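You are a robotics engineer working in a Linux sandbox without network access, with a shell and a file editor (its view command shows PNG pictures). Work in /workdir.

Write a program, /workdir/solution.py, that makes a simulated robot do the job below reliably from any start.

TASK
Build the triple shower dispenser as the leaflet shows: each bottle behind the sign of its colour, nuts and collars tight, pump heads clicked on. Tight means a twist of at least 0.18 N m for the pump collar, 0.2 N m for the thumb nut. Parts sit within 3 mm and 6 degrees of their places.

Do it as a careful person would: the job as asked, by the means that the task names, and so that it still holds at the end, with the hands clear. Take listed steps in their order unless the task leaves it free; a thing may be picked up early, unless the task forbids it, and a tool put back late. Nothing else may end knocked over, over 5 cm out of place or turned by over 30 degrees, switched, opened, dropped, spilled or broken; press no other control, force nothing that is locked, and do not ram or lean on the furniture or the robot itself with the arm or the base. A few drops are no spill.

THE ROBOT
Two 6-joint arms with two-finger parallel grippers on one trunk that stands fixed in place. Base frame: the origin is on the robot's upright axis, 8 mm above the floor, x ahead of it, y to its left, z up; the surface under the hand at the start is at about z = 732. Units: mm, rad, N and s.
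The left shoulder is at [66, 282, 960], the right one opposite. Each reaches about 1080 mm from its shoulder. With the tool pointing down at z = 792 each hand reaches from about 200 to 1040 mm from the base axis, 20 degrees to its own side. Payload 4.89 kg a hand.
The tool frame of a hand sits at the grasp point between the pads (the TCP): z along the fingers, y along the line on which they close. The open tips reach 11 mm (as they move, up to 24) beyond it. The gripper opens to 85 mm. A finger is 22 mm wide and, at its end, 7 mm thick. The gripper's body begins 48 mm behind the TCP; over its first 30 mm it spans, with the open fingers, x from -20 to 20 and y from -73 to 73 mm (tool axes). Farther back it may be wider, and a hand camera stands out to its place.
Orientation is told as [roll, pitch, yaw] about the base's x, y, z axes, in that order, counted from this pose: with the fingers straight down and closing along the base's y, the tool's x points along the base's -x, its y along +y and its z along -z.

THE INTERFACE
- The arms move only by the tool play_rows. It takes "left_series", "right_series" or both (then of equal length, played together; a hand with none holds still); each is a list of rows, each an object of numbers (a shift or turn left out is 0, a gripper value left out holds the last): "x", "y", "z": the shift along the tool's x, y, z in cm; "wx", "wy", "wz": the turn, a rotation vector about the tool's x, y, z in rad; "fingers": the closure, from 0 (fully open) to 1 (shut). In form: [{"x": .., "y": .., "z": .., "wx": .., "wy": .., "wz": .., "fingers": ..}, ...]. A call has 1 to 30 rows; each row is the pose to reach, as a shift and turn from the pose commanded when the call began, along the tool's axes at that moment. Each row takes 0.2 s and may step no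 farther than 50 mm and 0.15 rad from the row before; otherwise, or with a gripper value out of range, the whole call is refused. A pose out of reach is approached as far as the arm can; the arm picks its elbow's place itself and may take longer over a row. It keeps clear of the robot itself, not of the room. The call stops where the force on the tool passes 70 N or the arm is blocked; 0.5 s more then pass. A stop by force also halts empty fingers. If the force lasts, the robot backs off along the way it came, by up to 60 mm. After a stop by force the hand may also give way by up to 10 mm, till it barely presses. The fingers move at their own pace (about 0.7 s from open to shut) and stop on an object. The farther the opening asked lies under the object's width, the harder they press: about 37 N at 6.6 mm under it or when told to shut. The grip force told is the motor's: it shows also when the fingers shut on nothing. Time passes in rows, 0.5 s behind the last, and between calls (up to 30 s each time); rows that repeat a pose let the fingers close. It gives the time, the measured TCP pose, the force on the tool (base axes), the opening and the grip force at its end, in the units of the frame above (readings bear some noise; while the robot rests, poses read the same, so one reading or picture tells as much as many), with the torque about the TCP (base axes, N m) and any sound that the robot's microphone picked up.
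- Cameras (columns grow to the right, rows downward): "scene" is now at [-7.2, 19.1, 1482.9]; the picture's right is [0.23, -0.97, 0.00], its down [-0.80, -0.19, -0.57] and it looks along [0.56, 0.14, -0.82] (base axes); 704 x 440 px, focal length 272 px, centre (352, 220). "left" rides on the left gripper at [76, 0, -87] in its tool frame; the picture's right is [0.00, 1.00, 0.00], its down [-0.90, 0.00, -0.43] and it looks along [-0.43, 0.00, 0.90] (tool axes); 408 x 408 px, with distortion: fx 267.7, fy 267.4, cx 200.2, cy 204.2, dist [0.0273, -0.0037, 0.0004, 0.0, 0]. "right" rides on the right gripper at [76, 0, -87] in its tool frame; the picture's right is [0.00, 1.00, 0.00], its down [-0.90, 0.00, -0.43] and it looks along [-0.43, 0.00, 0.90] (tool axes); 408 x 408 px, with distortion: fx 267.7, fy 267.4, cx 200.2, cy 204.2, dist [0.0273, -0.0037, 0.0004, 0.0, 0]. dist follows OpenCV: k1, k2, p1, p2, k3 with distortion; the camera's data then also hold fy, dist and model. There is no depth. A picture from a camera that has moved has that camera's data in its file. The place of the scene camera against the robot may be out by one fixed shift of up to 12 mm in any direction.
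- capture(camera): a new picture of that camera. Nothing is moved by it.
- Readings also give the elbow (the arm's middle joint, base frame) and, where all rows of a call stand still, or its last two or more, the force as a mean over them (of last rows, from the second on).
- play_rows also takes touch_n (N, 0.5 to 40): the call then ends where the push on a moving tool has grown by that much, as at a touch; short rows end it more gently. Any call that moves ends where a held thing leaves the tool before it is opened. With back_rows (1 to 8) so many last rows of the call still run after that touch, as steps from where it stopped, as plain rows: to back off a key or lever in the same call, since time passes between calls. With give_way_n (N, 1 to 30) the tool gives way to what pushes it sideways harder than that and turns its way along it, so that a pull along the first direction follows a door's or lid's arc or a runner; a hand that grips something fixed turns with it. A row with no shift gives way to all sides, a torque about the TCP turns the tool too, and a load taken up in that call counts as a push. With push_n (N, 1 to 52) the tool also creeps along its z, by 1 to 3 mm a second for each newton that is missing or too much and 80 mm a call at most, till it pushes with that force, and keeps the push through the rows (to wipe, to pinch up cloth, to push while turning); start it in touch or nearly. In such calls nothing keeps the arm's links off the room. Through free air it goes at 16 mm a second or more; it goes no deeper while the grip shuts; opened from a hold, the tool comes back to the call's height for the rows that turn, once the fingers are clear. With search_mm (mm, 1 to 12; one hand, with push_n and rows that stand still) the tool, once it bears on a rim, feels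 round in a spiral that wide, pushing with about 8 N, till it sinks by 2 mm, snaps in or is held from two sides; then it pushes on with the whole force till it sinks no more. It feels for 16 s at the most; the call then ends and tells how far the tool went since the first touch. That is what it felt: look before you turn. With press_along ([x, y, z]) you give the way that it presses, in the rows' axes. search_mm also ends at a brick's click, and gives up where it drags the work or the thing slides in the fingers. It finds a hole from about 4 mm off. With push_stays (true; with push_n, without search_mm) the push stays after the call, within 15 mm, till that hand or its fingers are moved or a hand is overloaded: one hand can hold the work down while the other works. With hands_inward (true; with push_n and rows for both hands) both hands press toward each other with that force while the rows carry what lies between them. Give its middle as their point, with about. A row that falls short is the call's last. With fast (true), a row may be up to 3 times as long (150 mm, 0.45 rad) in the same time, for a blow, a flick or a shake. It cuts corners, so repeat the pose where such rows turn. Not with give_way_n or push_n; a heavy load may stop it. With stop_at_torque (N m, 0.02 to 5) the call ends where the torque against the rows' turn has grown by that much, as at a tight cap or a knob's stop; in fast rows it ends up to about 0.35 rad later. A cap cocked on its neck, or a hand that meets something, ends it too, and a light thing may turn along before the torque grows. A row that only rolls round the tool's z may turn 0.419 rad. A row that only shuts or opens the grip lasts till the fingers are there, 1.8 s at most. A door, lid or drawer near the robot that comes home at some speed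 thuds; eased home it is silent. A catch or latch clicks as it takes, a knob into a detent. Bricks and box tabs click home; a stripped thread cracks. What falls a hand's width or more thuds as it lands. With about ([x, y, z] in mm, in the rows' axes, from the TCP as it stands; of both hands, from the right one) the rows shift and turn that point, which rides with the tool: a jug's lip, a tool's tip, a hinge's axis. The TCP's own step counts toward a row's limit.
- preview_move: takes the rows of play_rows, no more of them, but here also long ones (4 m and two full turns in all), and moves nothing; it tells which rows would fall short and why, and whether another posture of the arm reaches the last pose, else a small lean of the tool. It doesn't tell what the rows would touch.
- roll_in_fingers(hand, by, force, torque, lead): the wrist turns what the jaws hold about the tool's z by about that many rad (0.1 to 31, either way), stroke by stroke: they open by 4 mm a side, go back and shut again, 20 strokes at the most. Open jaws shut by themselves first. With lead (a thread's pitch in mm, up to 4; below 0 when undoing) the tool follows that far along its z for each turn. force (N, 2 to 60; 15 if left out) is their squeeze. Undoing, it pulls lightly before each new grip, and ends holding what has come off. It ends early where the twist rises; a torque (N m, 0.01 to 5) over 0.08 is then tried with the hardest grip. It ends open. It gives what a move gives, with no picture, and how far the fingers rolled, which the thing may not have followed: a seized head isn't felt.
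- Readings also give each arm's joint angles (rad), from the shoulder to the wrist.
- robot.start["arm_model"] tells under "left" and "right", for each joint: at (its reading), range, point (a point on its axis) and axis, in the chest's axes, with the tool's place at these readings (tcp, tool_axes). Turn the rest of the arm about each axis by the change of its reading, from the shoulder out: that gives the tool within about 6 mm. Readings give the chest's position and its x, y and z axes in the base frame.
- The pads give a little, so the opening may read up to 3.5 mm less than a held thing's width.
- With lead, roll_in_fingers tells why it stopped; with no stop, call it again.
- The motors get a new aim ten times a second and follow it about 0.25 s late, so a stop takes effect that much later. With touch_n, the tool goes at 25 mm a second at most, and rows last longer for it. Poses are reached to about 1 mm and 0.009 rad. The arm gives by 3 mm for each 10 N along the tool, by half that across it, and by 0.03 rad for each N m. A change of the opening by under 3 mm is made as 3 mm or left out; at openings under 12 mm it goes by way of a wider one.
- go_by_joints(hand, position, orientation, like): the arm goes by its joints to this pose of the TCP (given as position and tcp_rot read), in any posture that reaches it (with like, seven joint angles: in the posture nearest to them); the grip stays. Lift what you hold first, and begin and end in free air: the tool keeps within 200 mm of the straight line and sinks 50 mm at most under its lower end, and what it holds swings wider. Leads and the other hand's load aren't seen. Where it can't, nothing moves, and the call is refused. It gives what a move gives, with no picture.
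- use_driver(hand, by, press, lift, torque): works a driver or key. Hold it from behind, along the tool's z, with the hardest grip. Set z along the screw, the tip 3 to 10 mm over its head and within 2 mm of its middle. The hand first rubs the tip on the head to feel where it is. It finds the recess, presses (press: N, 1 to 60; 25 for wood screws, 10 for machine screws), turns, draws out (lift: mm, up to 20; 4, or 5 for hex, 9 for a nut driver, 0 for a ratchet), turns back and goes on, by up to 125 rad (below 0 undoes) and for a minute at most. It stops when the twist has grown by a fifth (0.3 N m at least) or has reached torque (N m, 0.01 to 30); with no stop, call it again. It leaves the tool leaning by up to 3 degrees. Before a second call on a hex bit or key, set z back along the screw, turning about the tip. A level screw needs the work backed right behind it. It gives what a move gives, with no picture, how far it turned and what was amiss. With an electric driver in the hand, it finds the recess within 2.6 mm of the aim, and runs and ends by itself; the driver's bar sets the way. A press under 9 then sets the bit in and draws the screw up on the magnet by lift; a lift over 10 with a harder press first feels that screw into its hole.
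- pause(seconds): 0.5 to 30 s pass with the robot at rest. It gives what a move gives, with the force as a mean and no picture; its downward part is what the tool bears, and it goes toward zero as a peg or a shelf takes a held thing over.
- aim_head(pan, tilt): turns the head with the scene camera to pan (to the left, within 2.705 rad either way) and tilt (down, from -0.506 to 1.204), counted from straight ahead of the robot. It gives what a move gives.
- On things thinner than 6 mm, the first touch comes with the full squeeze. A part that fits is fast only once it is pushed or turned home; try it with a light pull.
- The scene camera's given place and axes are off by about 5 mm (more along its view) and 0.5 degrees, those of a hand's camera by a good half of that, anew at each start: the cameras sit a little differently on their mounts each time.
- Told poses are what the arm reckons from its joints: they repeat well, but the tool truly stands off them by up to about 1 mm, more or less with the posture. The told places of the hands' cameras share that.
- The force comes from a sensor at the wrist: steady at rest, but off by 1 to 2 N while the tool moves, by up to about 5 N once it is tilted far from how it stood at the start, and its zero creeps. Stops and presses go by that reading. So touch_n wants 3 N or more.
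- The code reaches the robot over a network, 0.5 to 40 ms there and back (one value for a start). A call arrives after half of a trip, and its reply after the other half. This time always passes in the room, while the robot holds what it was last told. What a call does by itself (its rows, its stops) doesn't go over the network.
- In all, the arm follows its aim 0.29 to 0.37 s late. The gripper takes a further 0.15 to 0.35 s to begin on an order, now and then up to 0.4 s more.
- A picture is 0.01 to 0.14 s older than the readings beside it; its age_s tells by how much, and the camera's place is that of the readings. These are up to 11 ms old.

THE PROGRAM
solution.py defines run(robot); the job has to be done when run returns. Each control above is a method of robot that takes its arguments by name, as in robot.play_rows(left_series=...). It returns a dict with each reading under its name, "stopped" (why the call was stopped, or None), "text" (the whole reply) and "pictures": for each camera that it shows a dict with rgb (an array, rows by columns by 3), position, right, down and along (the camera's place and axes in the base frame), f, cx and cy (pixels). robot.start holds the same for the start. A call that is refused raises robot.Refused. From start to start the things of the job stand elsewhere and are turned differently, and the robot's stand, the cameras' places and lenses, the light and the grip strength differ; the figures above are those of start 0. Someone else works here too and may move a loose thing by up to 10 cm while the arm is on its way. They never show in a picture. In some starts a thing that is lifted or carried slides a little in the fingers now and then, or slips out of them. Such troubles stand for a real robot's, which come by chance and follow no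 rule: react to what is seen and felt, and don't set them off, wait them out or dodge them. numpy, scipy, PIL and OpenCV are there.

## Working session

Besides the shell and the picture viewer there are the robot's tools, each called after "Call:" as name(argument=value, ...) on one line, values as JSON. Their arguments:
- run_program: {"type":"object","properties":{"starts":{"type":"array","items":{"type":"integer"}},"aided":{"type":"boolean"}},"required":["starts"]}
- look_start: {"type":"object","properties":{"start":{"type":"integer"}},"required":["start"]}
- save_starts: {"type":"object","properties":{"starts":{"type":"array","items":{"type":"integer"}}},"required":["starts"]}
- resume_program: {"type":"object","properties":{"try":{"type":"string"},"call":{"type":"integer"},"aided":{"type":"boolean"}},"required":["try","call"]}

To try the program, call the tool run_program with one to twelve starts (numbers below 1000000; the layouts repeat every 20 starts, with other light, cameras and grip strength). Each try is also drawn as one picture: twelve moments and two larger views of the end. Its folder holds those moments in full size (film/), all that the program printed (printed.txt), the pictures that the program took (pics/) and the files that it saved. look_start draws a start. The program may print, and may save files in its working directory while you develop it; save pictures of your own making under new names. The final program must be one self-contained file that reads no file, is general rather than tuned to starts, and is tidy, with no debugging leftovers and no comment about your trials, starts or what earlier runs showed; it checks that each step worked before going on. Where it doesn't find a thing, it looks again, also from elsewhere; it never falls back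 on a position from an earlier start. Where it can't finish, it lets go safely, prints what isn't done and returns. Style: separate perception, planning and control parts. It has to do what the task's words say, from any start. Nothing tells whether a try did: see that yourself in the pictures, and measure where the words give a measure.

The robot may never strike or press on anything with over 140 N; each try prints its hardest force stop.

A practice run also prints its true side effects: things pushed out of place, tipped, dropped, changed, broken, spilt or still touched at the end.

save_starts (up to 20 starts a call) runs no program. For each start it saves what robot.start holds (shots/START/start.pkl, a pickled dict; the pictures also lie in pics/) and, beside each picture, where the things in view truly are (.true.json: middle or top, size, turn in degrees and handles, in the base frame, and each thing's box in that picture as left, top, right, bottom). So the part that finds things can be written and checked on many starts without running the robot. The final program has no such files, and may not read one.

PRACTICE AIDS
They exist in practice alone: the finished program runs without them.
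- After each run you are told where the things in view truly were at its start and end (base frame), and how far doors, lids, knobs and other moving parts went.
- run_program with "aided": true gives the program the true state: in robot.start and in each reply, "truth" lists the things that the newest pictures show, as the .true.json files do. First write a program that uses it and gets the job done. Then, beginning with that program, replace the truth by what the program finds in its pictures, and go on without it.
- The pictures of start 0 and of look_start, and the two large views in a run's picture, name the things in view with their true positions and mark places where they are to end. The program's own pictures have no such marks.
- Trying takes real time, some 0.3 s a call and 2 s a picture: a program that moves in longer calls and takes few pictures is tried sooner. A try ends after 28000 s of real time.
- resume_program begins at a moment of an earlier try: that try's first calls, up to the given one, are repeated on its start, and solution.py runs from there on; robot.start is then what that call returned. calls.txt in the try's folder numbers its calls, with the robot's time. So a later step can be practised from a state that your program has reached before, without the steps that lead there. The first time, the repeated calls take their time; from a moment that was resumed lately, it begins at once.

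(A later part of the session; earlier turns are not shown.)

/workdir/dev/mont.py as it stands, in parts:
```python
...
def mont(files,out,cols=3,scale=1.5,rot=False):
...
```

```bash
mkdir -p /workdir/src && cd /workdir && cat > src/10_geometry.py <<'E'
import itertools

import cv2
import numpy as np
from scipy.spatial import ConvexHull
from scipy.spatial.transform import Rotation

# =============================================================================
# GEOMETRY: poses are 4 x 4 matrices, lengths are in mm
# =============================================================================
PI = np.pi
UP = np.array([0.0, 0.0, 1.0])
SIDES = ("left", "right")


def pose(position=(0, 0, 0), axes=None):
    frame = np.eye(4)
    frame[:3, 3] = position
    if axes is not None:
        frame[:3, :3] = axes
    return frame


def shift(x=0.0, y=0.0, z=0.0):
    return pose((x, y, z))


def turn(axis, angle):
    """A turn about the x (0), y (1) or z (2) axis."""
    frame = np.eye(4)
    i, j = (axis + 1) % 3, (axis + 2) % 3
    frame[i, i] = frame[j, j] = np.cos(angle)
    frame[j, i], frame[i, j] = np.sin(angle), -np.sin(angle)
    return frame


def inverse(frame):
    return pose(-frame[:3, :3].T @ frame[:3, 3], frame[:3, :3].T)


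def apply(frame, points):
    return np.asarray(points, float) @ frame[:3, :3].T + frame[:3, 3]


def nudged(frame, move=(0, 0, 0), spin=(0, 0, 0), about=None):
    """The frame after a shift and a turn (about its origin or a point) in base axes."""
    axes = Rotation.from_rotvec(spin).as_matrix()
    about = frame[:3, 3] if about is None else np.asarray(about, float)
    return pose(about + axes @ (frame[:3, 3] - about) + move, axes @ frame[:3, :3])


def difference(start, end):
    """The shift and the rotation vector, in base axes, that lead from one frame to another."""
    return end[:3, 3] - start[:3, 3], Rotation.from_matrix(end[:3, :3] @ start[:3, :3].T).as_rotvec()


def length(vector):
    return np.linalg.norm(vector, axis=-1)


def unit(vector):
    return vector / np.maximum(length(vector), 1e-9)[..., None]


def wrap(angle):
    return (angle + PI) % (2 * PI) - PI


def bearing(vector):
    return np.arctan2(vector[1], vector[0])


def ring(radius, z, x=0.0, y=0.0, count=28):
    angles = np.arange(count) * 2 * PI / count
    return np.column_stack([x + radius * np.cos(angles), y + radius * np.sin(angles), np.full(count, z, float)])


def rectangle(half_x, half_y, z, x=0.0, y=0.0, rounding=0.0):
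    points = []
    for quarter, (sx, sy) in enumerate(((1, 1), (-1, 1), (-1, -1), (1, -1))):
        for angle in (quarter + np.linspace(0, 1, 5 if rounding else 1)) * PI / 2:
            points.append((x + sx * (half_x - rounding) + rounding * np.cos(angle),
                           y + sy * (half_y - rounding) + rounding * np.sin(angle), z))
    return np.array(points)


def block(half_x, half_y, low, high, x=0.0, y=0.0, rounding=0.0):
    return np.vstack([rectangle(half_x, half_y, z, x, y, rounding) for z in (low, high)])


def lathe(*profile, x=0.0, y=0.0):
    """The corners of an upright round body, from (radius, height) pairs."""
    return np.vstack([ring(radius, z, x, y) for radius, z in profile])


def rod(start, end, radius):
    start, end = np.array(start, float), np.array(end, float)
    axes = Rotation.align_vectors([unit(end - start)], [UP])[0].as_matrix()
    return np.vstack([ring(radius, 0, count=16) @ axes.T + point for point in (start, end)])


class Shape:
    """A union of convex solids, with sample points on every edge that a camera could see.

    Marks are closed lines on level faces, such as the rims of holes, each with the sign of its face's normal.
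    """

    def __init__(self, solids, marks=(), step=2.0):
        self.solids = solids
        self.corners = np.vstack(solids)
        self.middle = (self.corners.min(0) + self.corners.max(0)) / 2
        self.radius = length(self.corners - self.middle).max()
        planes, edges = [], []
        for index, corners in enumerate(solids):
            hull = ConvexHull(corners)
            planes.append(np.unique(hull.equations.round(5), axis=0))
            normals = hull.equations[:, :3]
            for face, corner in itertools.product(range(len(normals)), range(3)):
                other = hull.neighbors[face, corner]
                if other > face and normals[face] @ normals[other] < 0.99999:
                    start, end = corners[np.delete(hull.simplices[face], corner)]
                    edges.append((start, end, normals[face], normals[other], index))
        for line, sign in marks:
            edges += [(start, end, sign * UP, sign * UP, -1) for start, end in zip(line, np.roll(line, 1, 0))]
        self.planes = np.vstack(planes).astype(np.float32)
        self.first_plane = np.cumsum([0] + [len(p) for p in planes[:-1]])
        rows = []
        for start, end, normal_a, normal_b, index in edges:
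            size = length(end - start)
            count = max(1, round(size / step))
            rows += [np.r_[start + (end - start) * (i + 0.5) / count, (end - start) / size, normal_a, normal_b,
                           size / count, index] for i in range(count)]
        rows = np.array(rows)
        inside = self.depths(rows[:, :3]) < 0.02
        inside[np.arange(len(rows)), rows[:, 13].astype(int)] = False
        rows = rows[~inside.any(1) | (rows[:, 13] < 0)]
        self.points, self.tangents, self.normal_a, self.normal_b = np.split(rows[:, :12], 4, axis=1)
        self.sizes, self.owner = rows[:, 12], rows[:, 13].astype(int)
        self.sharp = ((self.normal_a * self.normal_b).sum(1) < 0.45) | (self.owner < 0)

    def depths(self, points):
        """How far each point lies outside each solid (below zero: inside)."""
        return np.maximum.reduceat(points @ self.planes[:, :3].T + self.planes[:, 3], self.first_plane, axis=1)

    def hides(self, eye, points, margin=-0.05):
        """Whether the shape, grown by the margin, stands between the eye and each point."""
        at_eye = (self.planes[:, :3] @ eye + self.planes[:, 3] - margin).astype(np.float32)
        slope = (points - eye).astype(np.float32) @ self.planes[:, :3].T
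        slope[slope == 0] = 1e-9
        crossing = -at_eye / slope
        enters = np.maximum.reduceat(np.where(slope < 0, crossing, 0), self.first_plane, axis=1)
        leaves = np.minimum.reduceat(np.where(slope > 0, crossing, 1), self.first_plane, axis=1)
        return (enters < leaves).any(1)


E
cat > tmp/v.py <<'E'
import pickle,sys,cv2,numpy as np
L=pickle.load(open('runs/006_start0/log.pkl','rb'))
def proj(c,P):
    d=P-c['position']; z=d@c['along']; x=d@c['right']/z; y=d@c['down']/z; r=x*x+y*y; k=c['dist']; f=1+k[0]*r+k[1]*r*r
    return np.stack([(x*f+2*k[2]*x*y)*c['f']+c['cx'],(y*f+k[2]*(r+2*y*y))*c['fy']+c['cy']],-1)
s=.962
def rect(i,c0,yaw,z,w,h,k=5):
    c=list(L[i][1]['pictures'].values())[0]
    X,Y=np.meshgrid(np.arange(-w,w,1/k),np.arange(h,-h,-1/k)); a=np.radians(yaw)
    P=np.stack([c0[0]+s*(X*np.cos(a)-Y*np.sin(a)),c0[1]+s*(X*np.sin(a)+Y*np.cos(a)),0*X+732.3+s*z],-1)
    uv=proj(c,P).astype(np.float32); im=cv2.remap(c['rgb'],uv[...,0],uv[...,1],cv2.INTER_CUBIC)[...,::-1]
    im=np.clip(im*2.,0,255).astype(np.uint8)
    for x in range(-w,w,10):
        for y in range(-h,h,10): cv2.circle(im,((x+w)*k,(h-y)*k),2 if x%50==0 and y%50==0 else 1,(0,0,255) if x%50 or y%50 else (0,255,255),-1)
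    return im
cv2.imwrite('tmp/m.png',rect(33,(545,126),162,10,150,80))
E
python3 tmp/v.py
```

```text
(no output)
```

View /workdir/tmp/m.png

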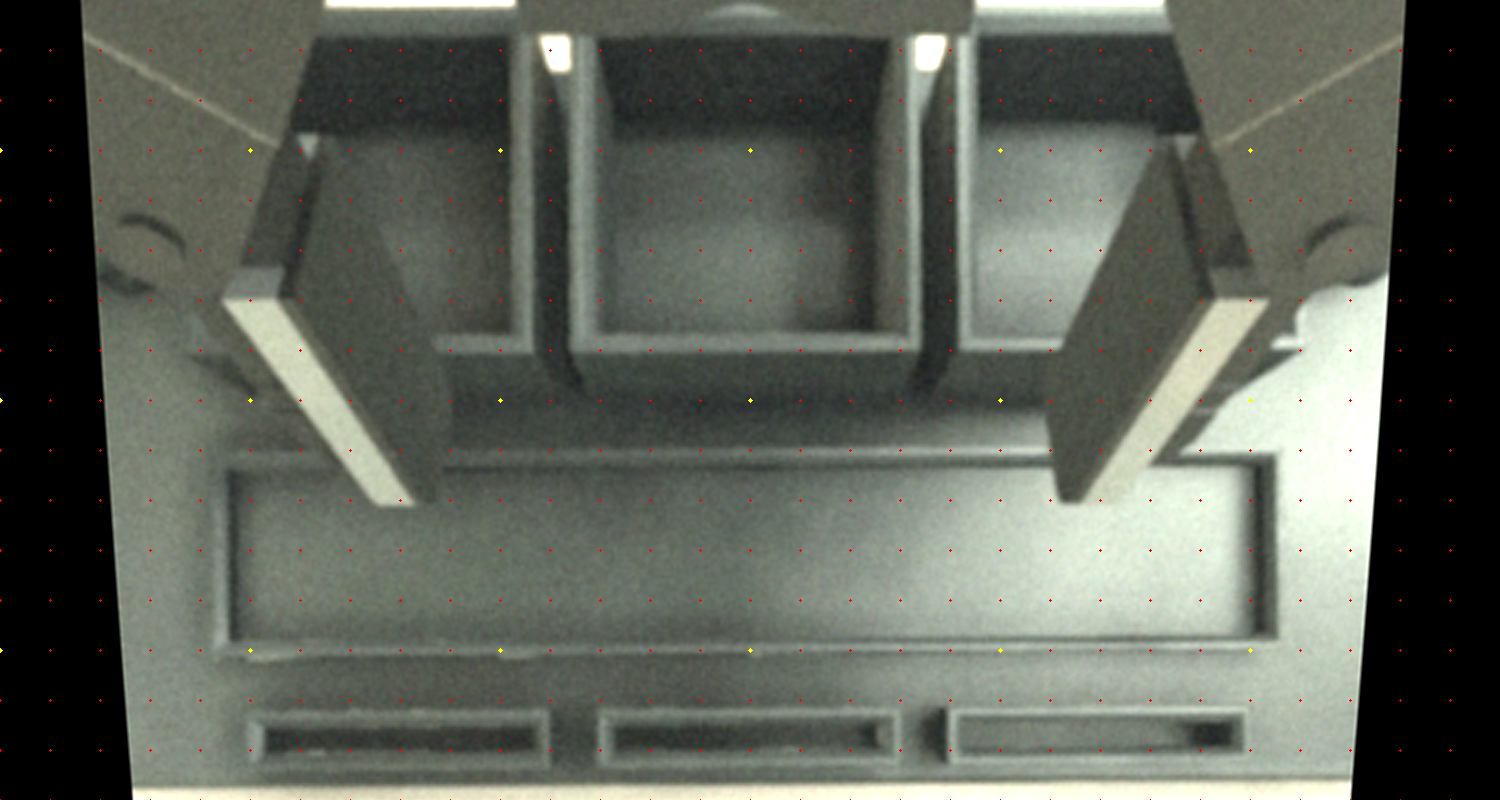

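```bash
cd /workdir && cat > src/30_vision.py <<'E'
# =============================================================================
# PERCEPTION: the models' edges are matched with edges in the hand cameras' pictures
# =============================================================================
ON_TABLE = np.array([20, 20, 0, 0, 0, 0.5])
UPRIGHT = np.array([20, 20, 10, 0, 0, 0.5])
ANY_WAY = np.array([20, 20, 10, 0.3, 0.3, 0.5])


class View:
    """A picture from a hand camera, with the places of the camera and of its hand."""

    def __init__(self, picture, side, tool, opening, mounts):
        self.side, self.tool, self.opening, self.mounts = side, tool, opening, mounts
        self.rgb = np.asarray(picture["rgb"], np.float32)
        axes = np.column_stack([picture[key] for key in ("right", "down", "along")])
        self.told = pose(picture["position"], Rotation.from_matrix(axes).as_matrix())
        self.focal = np.array([picture["f"], picture.get("fy", picture["f"])])
        self.centre = np.array([picture["cx"], picture["cy"]])
        self.distortion = np.array(picture.get("dist", np.zeros(5)), float)
        self.clear = np.zeros(self.rgb.shape[:2], np.uint8)
        self.clear[3:-3, 3:-3] = 1
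        for corners in gripper_in_view(opening):
            outline = cv2.convexHull(self.project(apply(tool, corners))[0].round().astype(np.int32))
            cv2.fillConvexPoly(self.clear, outline, 0)
            cv2.polylines(self.clear, [outline], True, 0, 5 if side in mounts else 25)

    @property
    def camera(self):
        return self.told @ self.mounts.get(self.side, np.eye(4))

    @property
    def eye(self):
        return self.camera[:3, 3]

    def project(self, points):
        """Pixels and depths of points given in the base frame."""
        local = apply(inverse(self.camera), points)
        flat = local[..., :2] / np.maximum(local[..., 2:], 5.0)
        return self._distort(flat) * self.focal + self.centre, local[..., 2]

    def _distort(self, flat):
        k1, k2, p1, p2, k3 = self.distortion
        x, y = flat[..., 0], flat[..., 1]
        r2 = np.minimum(x * x + y * y, 2.0)
        radial = 1 + r2 * (k1 + r2 * (k2 + r2 * k3))
        return np.stack([x * radial + 2 * p1 * x * y + p2 * (r2 + 2 * x * x),
                         y * radial + p1 * (r2 + 2 * y * y) + 2 * p2 * x * y], -1)

    def rays(self, pixels):
        seen = flat = (np.asarray(pixels, float) - self.centre) / self.focal
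        for _ in range(4):
            flat = flat + seen - self._distort(flat)
        return np.concatenate([flat, np.ones_like(flat[..., :1])], -1) @ self.camera[:3, :3].T

    def on_level(self, pixels, z):
        rays = self.rays(pixels)
        return self.eye + rays * (z - self.eye[2]) / np.minimum(rays[..., 2:], -1e-3)

    def sees(self, pixels):
        """Whether pixels lie in the picture and off the gripper."""
        columns = np.clip(pixels[..., 0].round().astype(int), 0, self.clear.shape[1] - 1)
        rows = np.clip(pixels[..., 1].round().astype(int), 0, self.clear.shape[0] - 1)
        return self.clear[rows, columns] > 0


def sample(image, pixels):
    pixels = np.asarray(pixels, np.float32)
    return cv2.remap(image, pixels[..., 0], pixels[..., 1], cv2.INTER_LINEAR, borderMode=cv2.BORDER_REPLICATE)


class Outline:
    """The edge points of a thing that one view shows."""

    def __init__(self, thing, view, others=(), masked=True):
        shape, eye = thing.shape, thing.to_local(view.eye)
        sight = eye - shape.points
        front_a, front_b = (sight * shape.normal_a).sum(1) > 0, (sight * shape.normal_b).sum(1) > 0
        index = np.flatnonzero((front_a != front_b) | (shape.sharp & front_a))
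        points = thing.to_base(shape.points[index])
        pixels, depth = view.project(points)
        keep = (depth > 20) & (view.sees(pixels) if masked else True)
        if keep.any():
            keep[keep] = ~shape.hides(eye, shape.points[index[keep]])
        for other in others:
            if other is not thing and keep.any():
                keep[keep] = ~other.hides(view.eye, points[keep])
        index, points, pixels, depth = index[keep], points[keep], pixels[keep], depth[keep]
        axes = thing.frame[:3, :3]
        along = view.project(points + 0.5 * shape.tangents[index] @ axes.T)[0] - pixels
        normals = unit(along)[:, ::-1] * (1, -1)
        outward = view.project(points + 0.5 * (shape.normal_a + shape.normal_b)[index] @ axes.T)[0] - pixels
        self.normals = normals * np.where((normals * outward).sum(1) < 0, -1, 1)[:, None]
        self.index, self.points, self.pixels, self.depth = index, points, pixels, depth
        self.view, self.rim = view, (front_a != front_b)[index]
        self.sizes = 2 * length(along) * shape.sizes[index] * thing.scale

    def gradients(self):
        """How many pixels each point moves along its normal for a shift of 1 mm along each base axis."""
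        flat = (self.pixels - self.view.centre) / self.view.focal
        local = np.column_stack([self.normals, -(self.normals * flat).sum(1)])
        return (local * self.view.focal[0] / self.depth[:, None]) @ self.view.camera[:3, :3].T

    def match(self, reach):
        """For each point the offset (pixels along its normal) and the strength of the best edge within reach."""
        if not len(self.points):
            return np.zeros(0), np.zeros(0)
        steps = np.arange(-np.ceil(2 * reach) - 3, np.ceil(2 * reach) + 4) / 2
        line = self.pixels[:, None] + steps[:, None] * self.normals[:, None]
        aside = (self.normals[:, ::-1] * (1, -1))[:, None]
        colours = sum(sample(self.view.rgb, line + k * aside) for k in (-1, 0, 1)) / 3
        change = colours[:, 4:] - colours[:, :-4]
        grey = change.mean(2, keepdims=True)
        strength = length(grey + 2.0 * (change - grey)) / np.sqrt(3)
        before, here, after = strength[:, :-2], strength[:, 1:-1], strength[:, 2:]
        steps = steps[3:-3]
        worth = np.sqrt(here) * np.exp(-0.7 * (steps / reach) ** 2) * ((here >= before) & (here > after))
        best = np.arange(len(worth)), worth.argmax(1)
        bend = np.maximum(2 * here[best] - before[best] - after[best], 1e-6)
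        offsets = steps[best[1]] + np.clip(0.25 * (after[best] - before[best]) / bend, -0.25, 0.25)
        return offsets, here[best] * (worth[best] > 0)

    def evidence(self, reach):
        """The offsets to the picture's edges, with a robust weight for each."""
        offsets, strength = self.match(reach)
        trust = strength ** 2 / (strength ** 2 + 8.0 ** 2) / (1 + (offsets / (0.3 * reach)) ** 2)
        return offsets, trust * self.sizes * np.where(self.rim, 1.0, 0.5)


def fit(thing, views, freedom, others=(), reaches=(8, 5, 3, 2, 2), axes=None):
    """Moves a thing onto its edges in the views.

    The freedom tells how far it may be off, in mm and rad, along and about the given axes (else the base's).
    """
    axes = np.eye(3) if axes is None else axes
    freedom, moved = np.asarray(freedom, float), np.zeros(6)
    for reach in reaches:
        normal, pull = np.eye(6), -moved
        pivot = thing.pivot
        for view in views:
            outline = Outline(thing, view, others)
            offsets, weights = outline.evidence(reach)
            gradients = outline.gradients()
            rows = np.hstack([gradients @ axes, np.cross(outline.points - pivot, gradients) @ axes]) * freedom
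            normal = normal + 0.5 * rows.T @ (rows * weights[:, None])
            pull = pull + 0.5 * rows.T @ (weights * offsets)
        step = np.linalg.solve(normal, pull)
        moved = moved + step
        step = step * freedom
        thing.frame = nudged(thing.frame, axes @ step[:3], axes @ step[3:], pivot)
    return agreement(thing, views, others)


def agreement(thing, views, others=()):
    """The share of a thing's visible outline that lies on edges in the pictures."""
    found, total = 0.0, 10.0
    for view in views:
        outline = Outline(thing, view, others)
        offsets, strength = outline.match(2.5)
        sizes = outline.sizes * np.where(outline.rim, 1.0, 0.3)
        found += sizes @ (np.clip(strength / 6 - 0.3, 0, 1) * np.exp(-0.5 * (offsets / 0.9) ** 2))
        total += sizes.sum()
    return found / total


E
cat > dev/tmpmodel.py <<'E'
def tip_depth(opening):
    return np.sqrt(57.2 ** 2 - (opening / 2 - 5.6) ** 2) - 32.7
def gripper_in_view(opening):
    half, tip = opening / 2, tip_depth(opening)
    finger = [block(11, 3.8, tip - 37.5, tip, y=half + 3.8),
              block(7.5, 5, tip - 40, tip - 6, y=half + 10),
              np.vstack([block(19.5, 7, tip - 50, tip - 39, y=half + 7.5), block(19.5, 8, -72, -70, y=13+0.15*half)]),
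              np.vstack([block(14, 14, tip - 58, tip - 44, y=half + 18), block(14, 10, -78, -72, y=34+0.2*half)])]
    return finger + [corners * (1, -1, 1) for corners in finger] + [block(30, 19, -75, -69),block(37, 30, -85, -75)]
class Thing:
    def __init__(self, shape, frame, scale): self.shape,self.frame,self.scale=shape,frame,scale
    @property
    def pivot(self): return self.to_base(self.shape.middle)
    def to_base(self,p): return apply(self.frame,np.asarray(p)*self.scale)
    def to_local(self,p): return apply(inverse(self.frame),p)/self.scale
    def hides(self,eye,points): return self.shape.hides(self.to_local(eye),self.to_local(points),0.3)
E
cat > dev/meas.py <<'E'
import pickle,sys
from scipy.spatial import cKDTree
sys.path.insert(0,'/workdir/dev'); from mont import mont
for f in ('src/10_geometry.py','dev/tmpmodel.py','src/30_vision.py'): exec(open('/workdir/'+f).read())
A=0.445
MN={'left':pose([76.5,0,-86.4],np.array([[0,1,0],[-np.cos(A),0,-np.sin(A)],[-np.sin(A),0,np.cos(A)]]).T)}
MN['right']=pose([75.6,.25,-85.85],MN['left'][:3,:3])
def load(run,mounts):
    V=[]
    for n,r in pickle.load(open(f'/workdir/runs/{run}/log.pkl','rb')):
        s,c=list(r['pictures'].items())[0]
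        T=pose(c['position'],np.column_stack([c['right'],c['down'],c['along']]))@inverse(MN[s])
        v=View(c,s,T,85.1,mounts); v.name=n; V.append(v)
    return V
def draw(view,things,k=3,others=(),crop=None,gam=0.7,masked=True):
    im=cv2.resize((255*(view.rgb/255)**gam).astype(np.uint8)[...,::-1],None,fx=k,fy=k,interpolation=cv2.INTER_CUBIC)
    for c in cv2.findContours(view.clear,cv2.RETR_LIST,cv2.CHAIN_APPROX_NONE)[0]: cv2.polylines(im,[c*k+k//2],True,(255,128,0))
    px=[]
    for t in things:
        o=Outline(t,view,others,masked); px.append(o.pixels)
        for p,r in zip(o.pixels,o.rim):
            q=np.round((p+.5)*k-.5).astype(int); cv2.circle(im,tuple(q.tolist()),0,(0,0,255) if r else (0,255,0),-1)
    if crop:
        c=((px[0].min(0)+px[0].max(0))/2 if len(px[0]) else np.array([204,204])); c=np.clip(c,crop,408-crop).astype(int)
        im=im[(c[1]-crop)*k:(c[1]+crop)*k,(c[0]-crop)*k:(c[0]+crop)*k]
    return im[::-1,::-1].copy()
def fitshape(make,par,free,things,viewsets,tfree,reaches,mounts=None,others=(),sig=1.0):
    """jointly fit shape parameters, poses (and mounts)"""
    nf=len(free); nt=len(things); N=nf+7*nt+12; tot=np.zeros(N)
    sc=np.r_[np.full(nf,sig),np.tile(tfree,nt),np.tile([3,3,3,.01,.01,.01],2)*(mounts is not None)]
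    for reach in reaches:
        S0=make(**par); Ss=[make(**{**par,k:par[k]+0.1}) for k in free]
        H=np.eye(N); b=-tot*0; ss=0; sw=0
        for ti,(t,views) in enumerate(zip(things,viewsets)):
          t.shape=S0
          for v in views:
            o=Outline(t,v,others); d,w=o.evidence(reach); g=o.gradients()
            if not len(d): continue
            J=np.zeros((len(d),N))
            key=lambda o,S:np.c_[o.pixels,o.normals*8,S.points[o.index]*1.0]
            for j,S in enumerate(Ss):
                o2=Outline(Thing(S,t.frame,t.scale),v)
                dd,i=cKDTree(key(o2,S)).query(key(o,S0))
                J[:,j]=np.where(dd<2.5,((o2.pixels[i]-o.pixels)*unit(o.normals+o2.normals[i])).sum(1)/0.1,0).clip(-4,4)
            a=nf+7*ti; c=t.frame[:3,3]
            J[:,a:a+3]=g; J[:,a+3:a+6]=np.cross(o.points-c,g); J[:,a+6]=((o.points-c)*g).sum(1)
            a=nf+7*nt+6*(v.side=='right'); R=v.camera[:3,:3]
            J[:,a:a+3]=-g@R; J[:,a+3:a+6]=-np.cross(o.points-v.eye,g)@R
            J*=sc; H+=J.T@(J*w[:,None]); b+=J.T@(w*d); ss+=w@d**2; sw+=w.sum()
        x=np.linalg.solve(H,b); tot+=x; x=x*sc
        for j,k in enumerate(free): par[k]+=x[j]
        for ti,t in enumerate(things):
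            a=nf+7*ti; t.frame=nudged(t.frame,x[a:a+3],x[a+3:a+6]); t.scale*=1+x[a+6]
        if mounts is not None:
            for i,s in enumerate(SIDES):
                a=nf+7*nt+6*i; mounts[s]=mounts.get(s,np.eye(4))@nudged(np.eye(4),x[a:a+3],x[a+3:a+6])
    for t in things: t.shape=make(**par)
    print('rms',np.sqrt(ss/sw).round(3),{k:round(float(v),2) for k,v in par.items()})
    for t in things: print('  pose',t.frame[:3,3].round(2),np.degrees(bearing(t.frame[:3,0])).round(2),t.frame[:3,2].round(3),round(t.scale,4))
    if mounts: print({s:(m[:3,3].round(2),np.degrees(Rotation.from_matrix(m[:3,:3]).as_rotvec()).round(3)) for s,m in mounts.items()})
E
cat > tmp/ms.py <<'E'
exec(open('/workdir/dev/meas.py').read())
mounts={}
V=load('006_start0',mounts)
def stand(hy,pl,pitch,py,ph,po,pi,px,pr,pz,sr,sz,ty,tx,tw,th,twall,gy,gx,gw,gh,gwall):
    S=[block(140,hy,0,pl),block(tx,tw,pl-1,th,y=ty)]; M=[(rectangle(tx-twall,tw-twall,th,y=ty),1)]
    for i in (-1,0,1):
        S+=[block(po,po,pl-1,ph,i*pitch,py),block(gx,gw,pl-1,gh,i*pitch,gy)]
        M+=[(rectangle(pi,pi,ph,i*pitch,py),1),(rectangle(gx-gwall,gw-gwall,gh,i*pitch,gy),1)]
    for i in (-1,1): S+=[lathe((pr,pl-1),(pr,pz),x=i*px,y=py),lathe((sr,pz-1),(sr,sz),x=i*px,y=py)]
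    return Shape(S,M,3)
par=dict(hy=72,pl=6,pitch=66,py=38,ph=28,po=30,pi=27,px=122,pr=7,pz=104,sr=4,sz=124,ty=-27,tx=105,tw=20.5,th=10,twall=2.5,gy=-62,gx=29,gw=5.5,gh=15,gwall=2.5)
t=Thing(stand(**par),shift(545,126,732.3)@turn(2,np.radians(162)),.962)
Vs=[v for v in V if v.name in('cal','stand','standc','post')]
fitshape(stand,par,[],[t],[Vs],[5,5,5,0,0,.1,.02],(10,8,6,5,4),mounts)
V=load('006_start0',mounts);Vs=[v for v in V if v.name in('cal','stand','standc','post')]+load('003_start0',mounts)[-2:]
fitshape(stand,par,list(par),[t],[Vs],[5,5,5,0,0,.1,.02],(4,4,3,3,3,2,2,2,2,1.5,1.5,1.5),mounts)
pickle.dump((mounts,par,t.frame,t.scale),open('tmp/cal0.pkl','wb'))
mont([draw(V[i],[t],2) for i in (34,35,36,1)],'tmp/m.png',2,1)
for v in Vs:
    u=Thing(t.shape,t.frame.copy(),t.scale); q=fit(u,[v],[5,5,5,0,0,.1],reaches=(2,2,1.5,1.5)); print(v.side,v.name,round(q,2),(u.frame[:3,3]-t.frame[:3,3]).round(2),difference(t.frame,u.frame)[1][2].round(4))
E
time python3 tmp/ms.py
```

```text
rms 1.005 {'hy': 72.0, 'pl': 6.0, 'pitch': 66.0, 'py': 38.0, 'ph': 28.0, 'po': 30.0, 'pi': 27.0, 'px': 122.0, 'pr': 7.0, 'pz': 104.0, 'sr': 4.0, 'sz': 124.0, 'ty': -27.0, 'tx': 105.0, 'tw': 20.5, 'th': 10.0, 'twall': 2.5, 'gy': -62.0, 'gx': 29.0, 'gw': 5.5, 'gh': 15.0, 'gwall': 2.5}
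  pose [545.64 126.91 733.44] 162.1 [0. 0. 1.] 0.9603
{'left': (array([ 1.14, -3.57,  1.22]), array([-1.518, -0.33 ,  0.179])), 'right': (array([-2.01,  1.85, -4.1 ]), array([ 0.13 ,  0.462, -0.082]))}
rms 0.439 {'hy': 71.81, 'pl': 2.33, 'pitch': 65.51, 'py': 35.34, 'ph': 25.77, 'po': 29.48, 'pi': 28.91, 'px': 122.23, 'pr': 5.84, 'pz': 99.37, 'sr': 3.53, 'sz': 116.5, 'ty': -26.27, 'tx': 104.13, 'tw': 19.25, 'th': 4.34, 'twall': 1.29, 'gy': -62.17, 'gx': 28.49, 'gw': 6.05, 'gh': 13.03, 'gwall': 3.04}
  pose [545.53 126.25 738.23] 162.15 [0. 0. 1.] 0.9593
{'left': (array([1.01, 0.29, 1.7 ]), array([-0.924, -0.339,  0.251])), 'right': (array([-0.92,  2.05, -4.21]), array([ 0.163,  0.284, -0.147]))}
right cal 0.76 [ 0.06 -0.11 -0.08] -0.0009
right cal 0.67 [ 0.27 -0.25 -0.54] 0.0014
right cal 0.75 [-0.02 -0.01 -0.18] 0.0005
right cal 0.73 [ 0.1  -0.13 -0.21] 0.001
right cal 0.7 [-0.19 -0.07 -0.27] 0.0009
right cal 0.74 [-0.1  -0.13  0.64] -0.0005
right stand 0.71 [-0.   -0.19  0.37] 0.0005
right stand 0.69 [-0.1  -0.13  0.13] 0.0006
right stand 0.73 [-0.18 -0.41  0.34] 0.0003
right stand 0.69 [0.03 0.06 0.37] 0.0002
left cal 0.66 [-0.18 -0.04  0.02] 0.0005
left cal 0.71 [-0.04 -0.13 -0.07] -0.0001
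left cal 0.74 [ 0.41  0.1  -0.27] -0.0004
left cal 0.67 [ 0.32  0.07 -0.73] -0.0008
left cal 0.73 [-0.12  0.1  -0.47] -0.0017
left cal 0.65 [-0.09  0.34 -0.47] -0.0004
left stand 0.66 [0.02 0.24 0.19] 0.0003
left stand 0.67 [0.33 0.15 0.36] -0.0004
left stand 0.67 [ 0.42 -0.02  0.38] 0.0001
left stand 0.72 [ 0.19 -0.03  0.86] 0.0012
left standc 0.4 [-0.22 -0.   -0.08] -0.0022
left standc 0.65 [-0.1   0.26  0.3 ] 0.0005
left standc 0.6 [-0.    0.49 -0.54] -0.0013
left post 0.6 [ 0.02 -0.08 -0.53] 0.003
left post 0.63 [-0.9   0.32  0.79] 0.001
left stand 0.74 [0.13 0.49 0.46] -0.0015
left stand 0.56 [-0.08  0.4  -0.52] 0.0042
real	0m46.513s
user	1m31.167s
sys	0m0.510s
```

View /workdir/tmp/m.png

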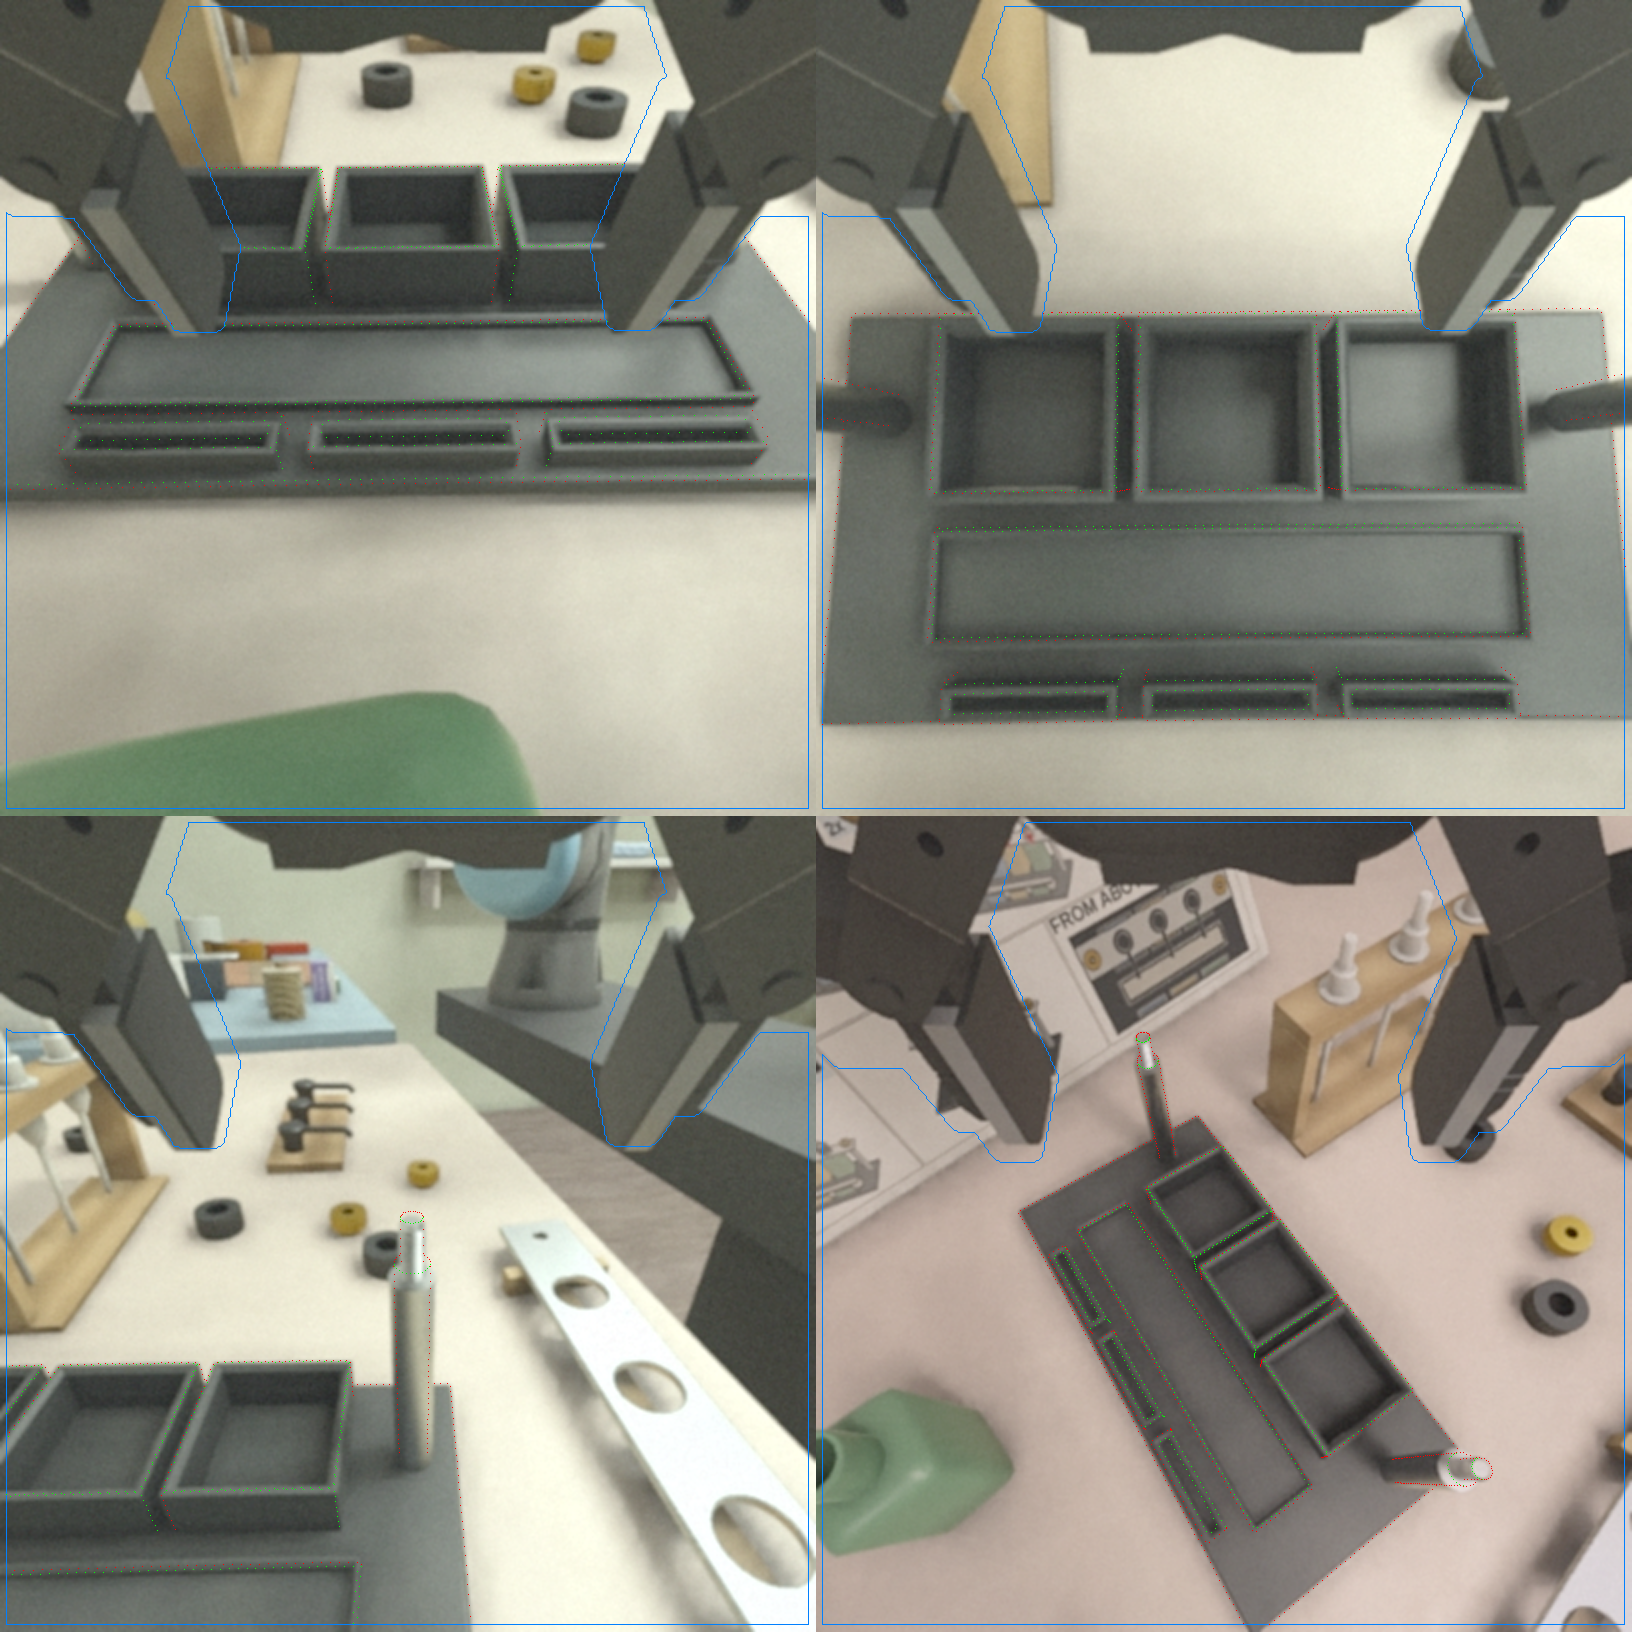

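```bash
cd /workdir && python3 - <<'E'
s=open('dev/tmpmodel.py').read()
a=s.index('def gripper_in_view'); b=s.index('class Thing')
s=s[:a]+'''def gripper_in_view(opening):
    half, tip = opening / 2, tip_depth(opening)
    finger = [block(11, 3.8, tip - 37.5, tip, y=half + 3.8),
              block(7.5, 5, tip - 40, tip - 6, y=half + 10),
              np.vstack([block(19.5, 6, tip - 48, tip - 39, y=half + 7.3), block(19.5, 6, -82, -76, y=12.7)]),
              np.vstack([block(14, 12, tip - 58, tip - 43, y=half + 20), block(14, 10, -84, -74, y=52 + 0.25 * half)])]
    return finger + [corners * (1, -1, 1) for corners in finger] + [block(36, 22, -75, -63.5)]
'''+s[b:]
open('dev/tmpmodel.py','w').write(s)
s=open('dev/meas.py').read()
s=s.replace("others=(),sig=1.0):","others=(),sig=1.0,pads=None):")
s=s.replace("        x=np.linalg.solve(H,b); tot","""        if pads is not None:
          for v in viewsets[0]:
            o=Outline(Thing(pads,v.tool,1.0),v,masked=False); d,w=o.evidence(reach); g=o.gradients(); w=w*o.rim*0.5
            J=np.zeros((len(d),N)); a=nf+7*nt+6*(v.side=='right'); R=v.camera[:3,:3]
            J[:,a:a+3]=-g@R; J[:,a+3:a+6]=-np.cross(o.points-v.eye,g)@R
            J*=sc; H+=J.T@(J*w[:,None]); b+=J.T@(w*d)
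        x=np.linalg.solve(H,b); tot""")
s="import os; os.environ['OPENBLAS_NUM_THREADS']='1'\n"+s
open('dev/meas.py','w').write(s)
E
cat > tmp/mp.py <<'E'
exec(open('/workdir/dev/meas.py').read())
import glob
def pads(hx,th,back,tip=11.0,half=42.55): return Shape([block(hx,th/2,back,tip,y=s*(half+th/2)) for s in (1,-1)],step=1)
par=dict(hx=11,th=7.5,back=-26.5)
T=[];VS=[]
for f in sorted(glob.glob('shots/*/start.pkl')):
    r=pickle.load(open(f,'rb'))
    for s in SIDES:
        c=r['pictures'][s]; c=dict(c,position=MN[s][:3,3],right=MN[s][:3,0],down=MN[s][:3,1],along=MN[s][:3,2])
        v=View(c,s,np.eye(4),85.1,{}); v.clear[:]=1; v.f=f
        T.append(Thing(pads(**par),np.eye(4),1.0)); VS.append([v])
for t,v in zip(T,VS):
    best=None
    for d in itertools.product((-3,0,3),(-3,0,3),(0,)):
        t.frame=shift(*d); q=fit(t,v,[5,5,5,0,0,0],reaches=(8,6,4,3,2))
        if best is None or q>best[0]: best=(q,t.frame)
    t.frame=best[1]
import io,contextlib
with contextlib.redirect_stdout(io.StringIO()) as o: fitshape(pads,par,list(par),T,VS,[5,5,5,.002,.002,.005,0],(2,2,2,1.5,1.5))
print(o.getvalue().split('\n')[0])
X=np.array([np.r_[t.frame[:3,3],np.degrees(difference(np.eye(4),t.frame)[1]),agreement(t,v)] for t,v in zip(T,VS)])
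for i in (0,1): print(X[i::2].mean(0).round(2),X[i::2].std(0).round(2),X[i::2].min(0).round(2),X[i::2].max(0).round(2))
print(X[:2].round(2))
mont([draw(VS[i][0],[T[i]],3,masked=False)[120:560] for i in (0,1)],'tmp/m.png',1,1)
E
python3 tmp/mp.py
```

```text
rms 0.278 {'hx': 10.66, 'th': 7.0, 'back': -26.27}
[-0.99  0.24  0.14  0.11 -0.03  0.07  0.55] [1.81 1.98 0.98 0.22 0.13 0.3  0.1 ] [-4.38 -3.55 -2.71 -0.38 -0.4  -0.41  0.37] [2.94 3.56 1.74 0.66 0.2  0.81 0.73]
[-0.44 -0.43  0.43  0.03 -0.07  0.02  0.6 ] [1.75 1.83 0.89 0.1  0.1  0.23 0.11] [-3.99 -3.21 -1.74 -0.17 -0.28 -0.53  0.29] [4.02 4.06 1.85 0.29 0.16 0.46 0.72]
[[ 0.53  3.56 -1.53  0.11  0.13  0.24  0.37]
 [-0.91  0.13  1.85  0.09  0.1   0.02  0.53]]
```

View /workdir/tmp/m.png

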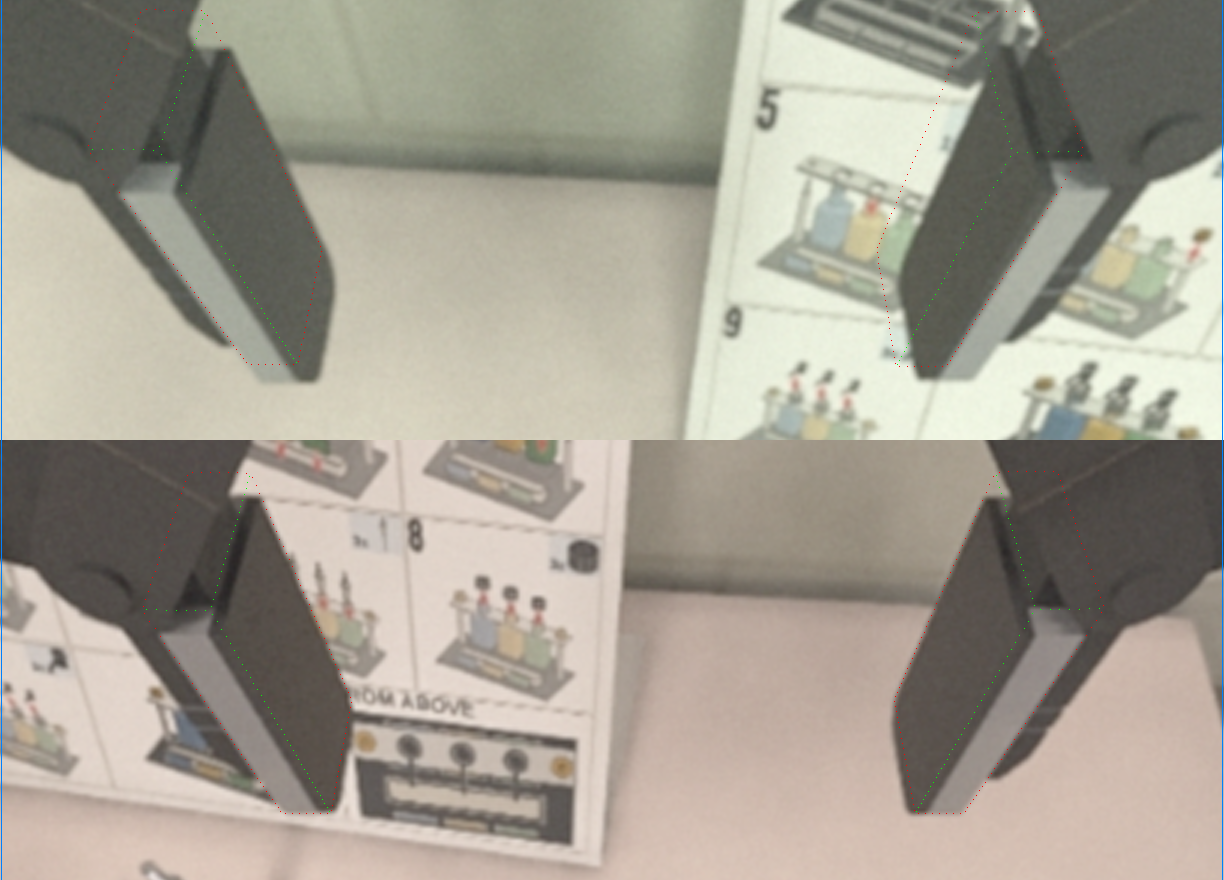

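```bash
cd /workdir && python3 - <<'E'
s=open('dev/meas.py').read()
s=s.replace("""          for v in viewsets[0]:
            o=Outline(Thing(pads,v.tool,1.0),v,masked=False); d,w=o.evidence(reach); g=o.gradients(); w=w*o.rim*0.5""","""          for v in pads[1]:
            o=Outline(Thing(pads[0],v.tool,1.0),v,masked=False); d,w=o.evidence(min(reach,3)); g=o.gradients(); w=w*padsel(o,pads[0])*10""")
s+='''
def padsel(o,S):
    P=S.points[o.index]; return o.rim&((abs(P[:,1])<43)|(P[:,2]>10.9))&(P[:,2]>-22)
def composite(V,s):
    import copy
    W=[v for v in V if v.side==s]; v=copy.copy(W[0]); v.rgb=np.percentile([w.rgb for w in W],70,axis=0).astype(np.float32); v.clear=v.clear*0+1; return v
PADS=Shape([block(11,3.5,-25,11,y=s*(42.55+3.5)) for s in (1,-1)],step=1)
def padfit(v):
    t=Thing(PADS,v.tool.copy(),1.0); R=v.tool[:3,:3]
    for reach in (14,10,6,4,2,2):
        o=Outline(t,v); d,w=o.evidence(reach); w=w*padsel(o,PADS); g=o.gradients()
        t.frame=nudged(t.frame,np.linalg.solve(g.T@(g*w[:,None])+np.eye(3)*.05*reach**2,g.T@(w*d)))
    return t,np.sqrt(w@d**2/w.sum()),w.sum()
'''
open('dev/meas.py','w').write(s)
s=open('tmp/ms.py').read()
s=s.replace("Vs=[v for v in V if v.name in('cal','stand','standc','post')]\n","""Vs=[v for v in V if v.name in('cal','stand','standc','post')]
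C=[composite(V,s) for s in SIDES]
for v in C:
    u,r,sw=padfit(v); d=u.frame[:3,3]-v.tool[:3,3]; print(v.side,d@v.tool[:3,:3],r,sw); mounts[v.side]=pose(-d@v.camera[:3,:3])
""",1)
s=s.replace("(10,8,6,5,4),mounts)","(6,5,4),mounts,pads=(PADS,C))").replace("1.5),mounts)","1.5),mounts,pads=(PADS,C))").replace("[5,5,5,0,0,.1,.02]","[5,5,0,0,0,.1,.02]")
s=s.replace("hy=72,pl=6,pitch=66,py=38,ph=28,po=30,pi=27,px=122,pr=7,pz=104,sr=4,sz=124,ty=-27,tx=105,tw=20.5,th=10,twall=2.5,gy=-62,gx=29,gw=5.5,gh=15,gwall=2.5","hy=72,pl=6,pitch=66,py=35,ph=29,po=30,pi=27,px=122,pr=7,pz=102,sr=4,sz=123,ty=-27,tx=104.5,tw=20,th=9,twall=2.5,gy=-62,gx=28.5,gw=5.5,gh=16,gwall=2.5")
s=s.replace("mont([draw(V[i],[t],2) for i in (34,35,36,1)],'tmp/m.png',2,1)","mont([draw(V[i],[t],2) for i in (34,35,36,37)],'tmp/m.png',2,1)")
s+="for v in C:\n    u,r,sw=padfit(v); d=u.frame[:3,3]-v.tool[:3,3]; print(v.side,d@v.tool[:3,:3],r,sw)\n"
s=s.replace("for v in Vs:\n    u=","for v in Vs[::2]:\n    u=")
open('tmp/ms.py','w').write(s)
E
time python3 tmp/ms.py
```

```text
left [ 4.53716386  0.74642492 -0.48970374] 0.2939176377019563 185.1413180804746
right [-0.52885531  0.1134438   4.31868154] 0.30809632722291597 169.09235639914544
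rms 0.847 {'hy': 72.0, 'pl': 6.0, 'pitch': 66.0, 'py': 35.0, 'ph': 29.0, 'po': 30.0, 'pi': 27.0, 'px': 122.0, 'pr': 7.0, 'pz': 102.0, 'sr': 4.0, 'sz': 123.0, 'ty': -27.0, 'tx': 104.5, 'tw': 20.0, 'th': 9.0, 'twall': 2.5, 'gy': -62.0, 'gx': 28.5, 'gw': 5.5, 'gh': 16.0, 'gwall': 2.5}
  pose [545.43 126.57 732.3 ] 162.26 [0. 0. 1.] 0.9629
{'left': (array([-0.44,  2.34,  3.09]), array([-0.417, -0.067,  0.102])), 'right': (array([-0.97,  1.7 , -4.26]), array([ 0.177,  0.294, -0.23 ]))}
rms 0.358 {'hy': 71.77, 'pl': 8.33, 'pitch': 65.96, 'py': 34.09, 'ph': 33.09, 'po': 30.02, 'pi': 26.7, 'px': 122.16, 'pr': 7.25, 'pz': 103.08, 'sr': 3.54, 'sz': 123.11, 'ty': -26.34, 'tx': 103.71, 'tw': 18.75, 'th': 11.49, 'twall': 1.41, 'gy': -62.05, 'gx': 28.6, 'gw': 5.63, 'gh': 18.31, 'gwall': 2.52}
  pose [545.21 126.36 732.3 ] 162.1 [0. 0. 1.] 0.9594
{'left': (array([-0.11,  3.33,  2.24]), array([-0.374, -0.157,  0.306])), 'right': (array([-0.88,  1.66, -4.36]), array([ 0.108,  0.284, -0.159]))}
right cal 0.79 [ 0.13 -0.1   0.21] 0.0002
right cal 0.83 [-0.05  0.    0.02] 0.0008
right cal 0.81 [-0.09 -0.04  0.05] 0.0004
right stand 0.75 [-0.07 -0.12  0.25] 0.001
right stand 0.8 [-0.27 -0.34  0.5 ] 0.0
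left cal 0.81 [0.04 0.06 0.02] 0.0002
left cal 0.81 [ 0.29  0.11 -0.17] -0.0009
left cal 0.78 [0.05 0.04 0.13] -0.0008
left stand 0.73 [ 0.21  0.24 -0.09] -0.0006
left stand 0.75 [ 0.13  0.   -0.24] -0.0005
left standc 0.68 [-0.16  0.12  0.54] -0.0011
left standc 0.72 [-0.11 -0.13 -0.02] 0.0001
left post 0.81 [ 0.82 -0.16 -0.39] -0.0004
left stand 0.73 [-0.17  0.02 -0.52] 0.0008
left [ 0.06497442  0.02318615 -0.27376572] 0.26487695923453186 190.7068210335632
right [ 0.00563348  0.00246102 -0.04561418] 0.25468119765477365 179.72407966143356
real	0m44.360s
user	0m43.972s
sys	0m0.236s
```

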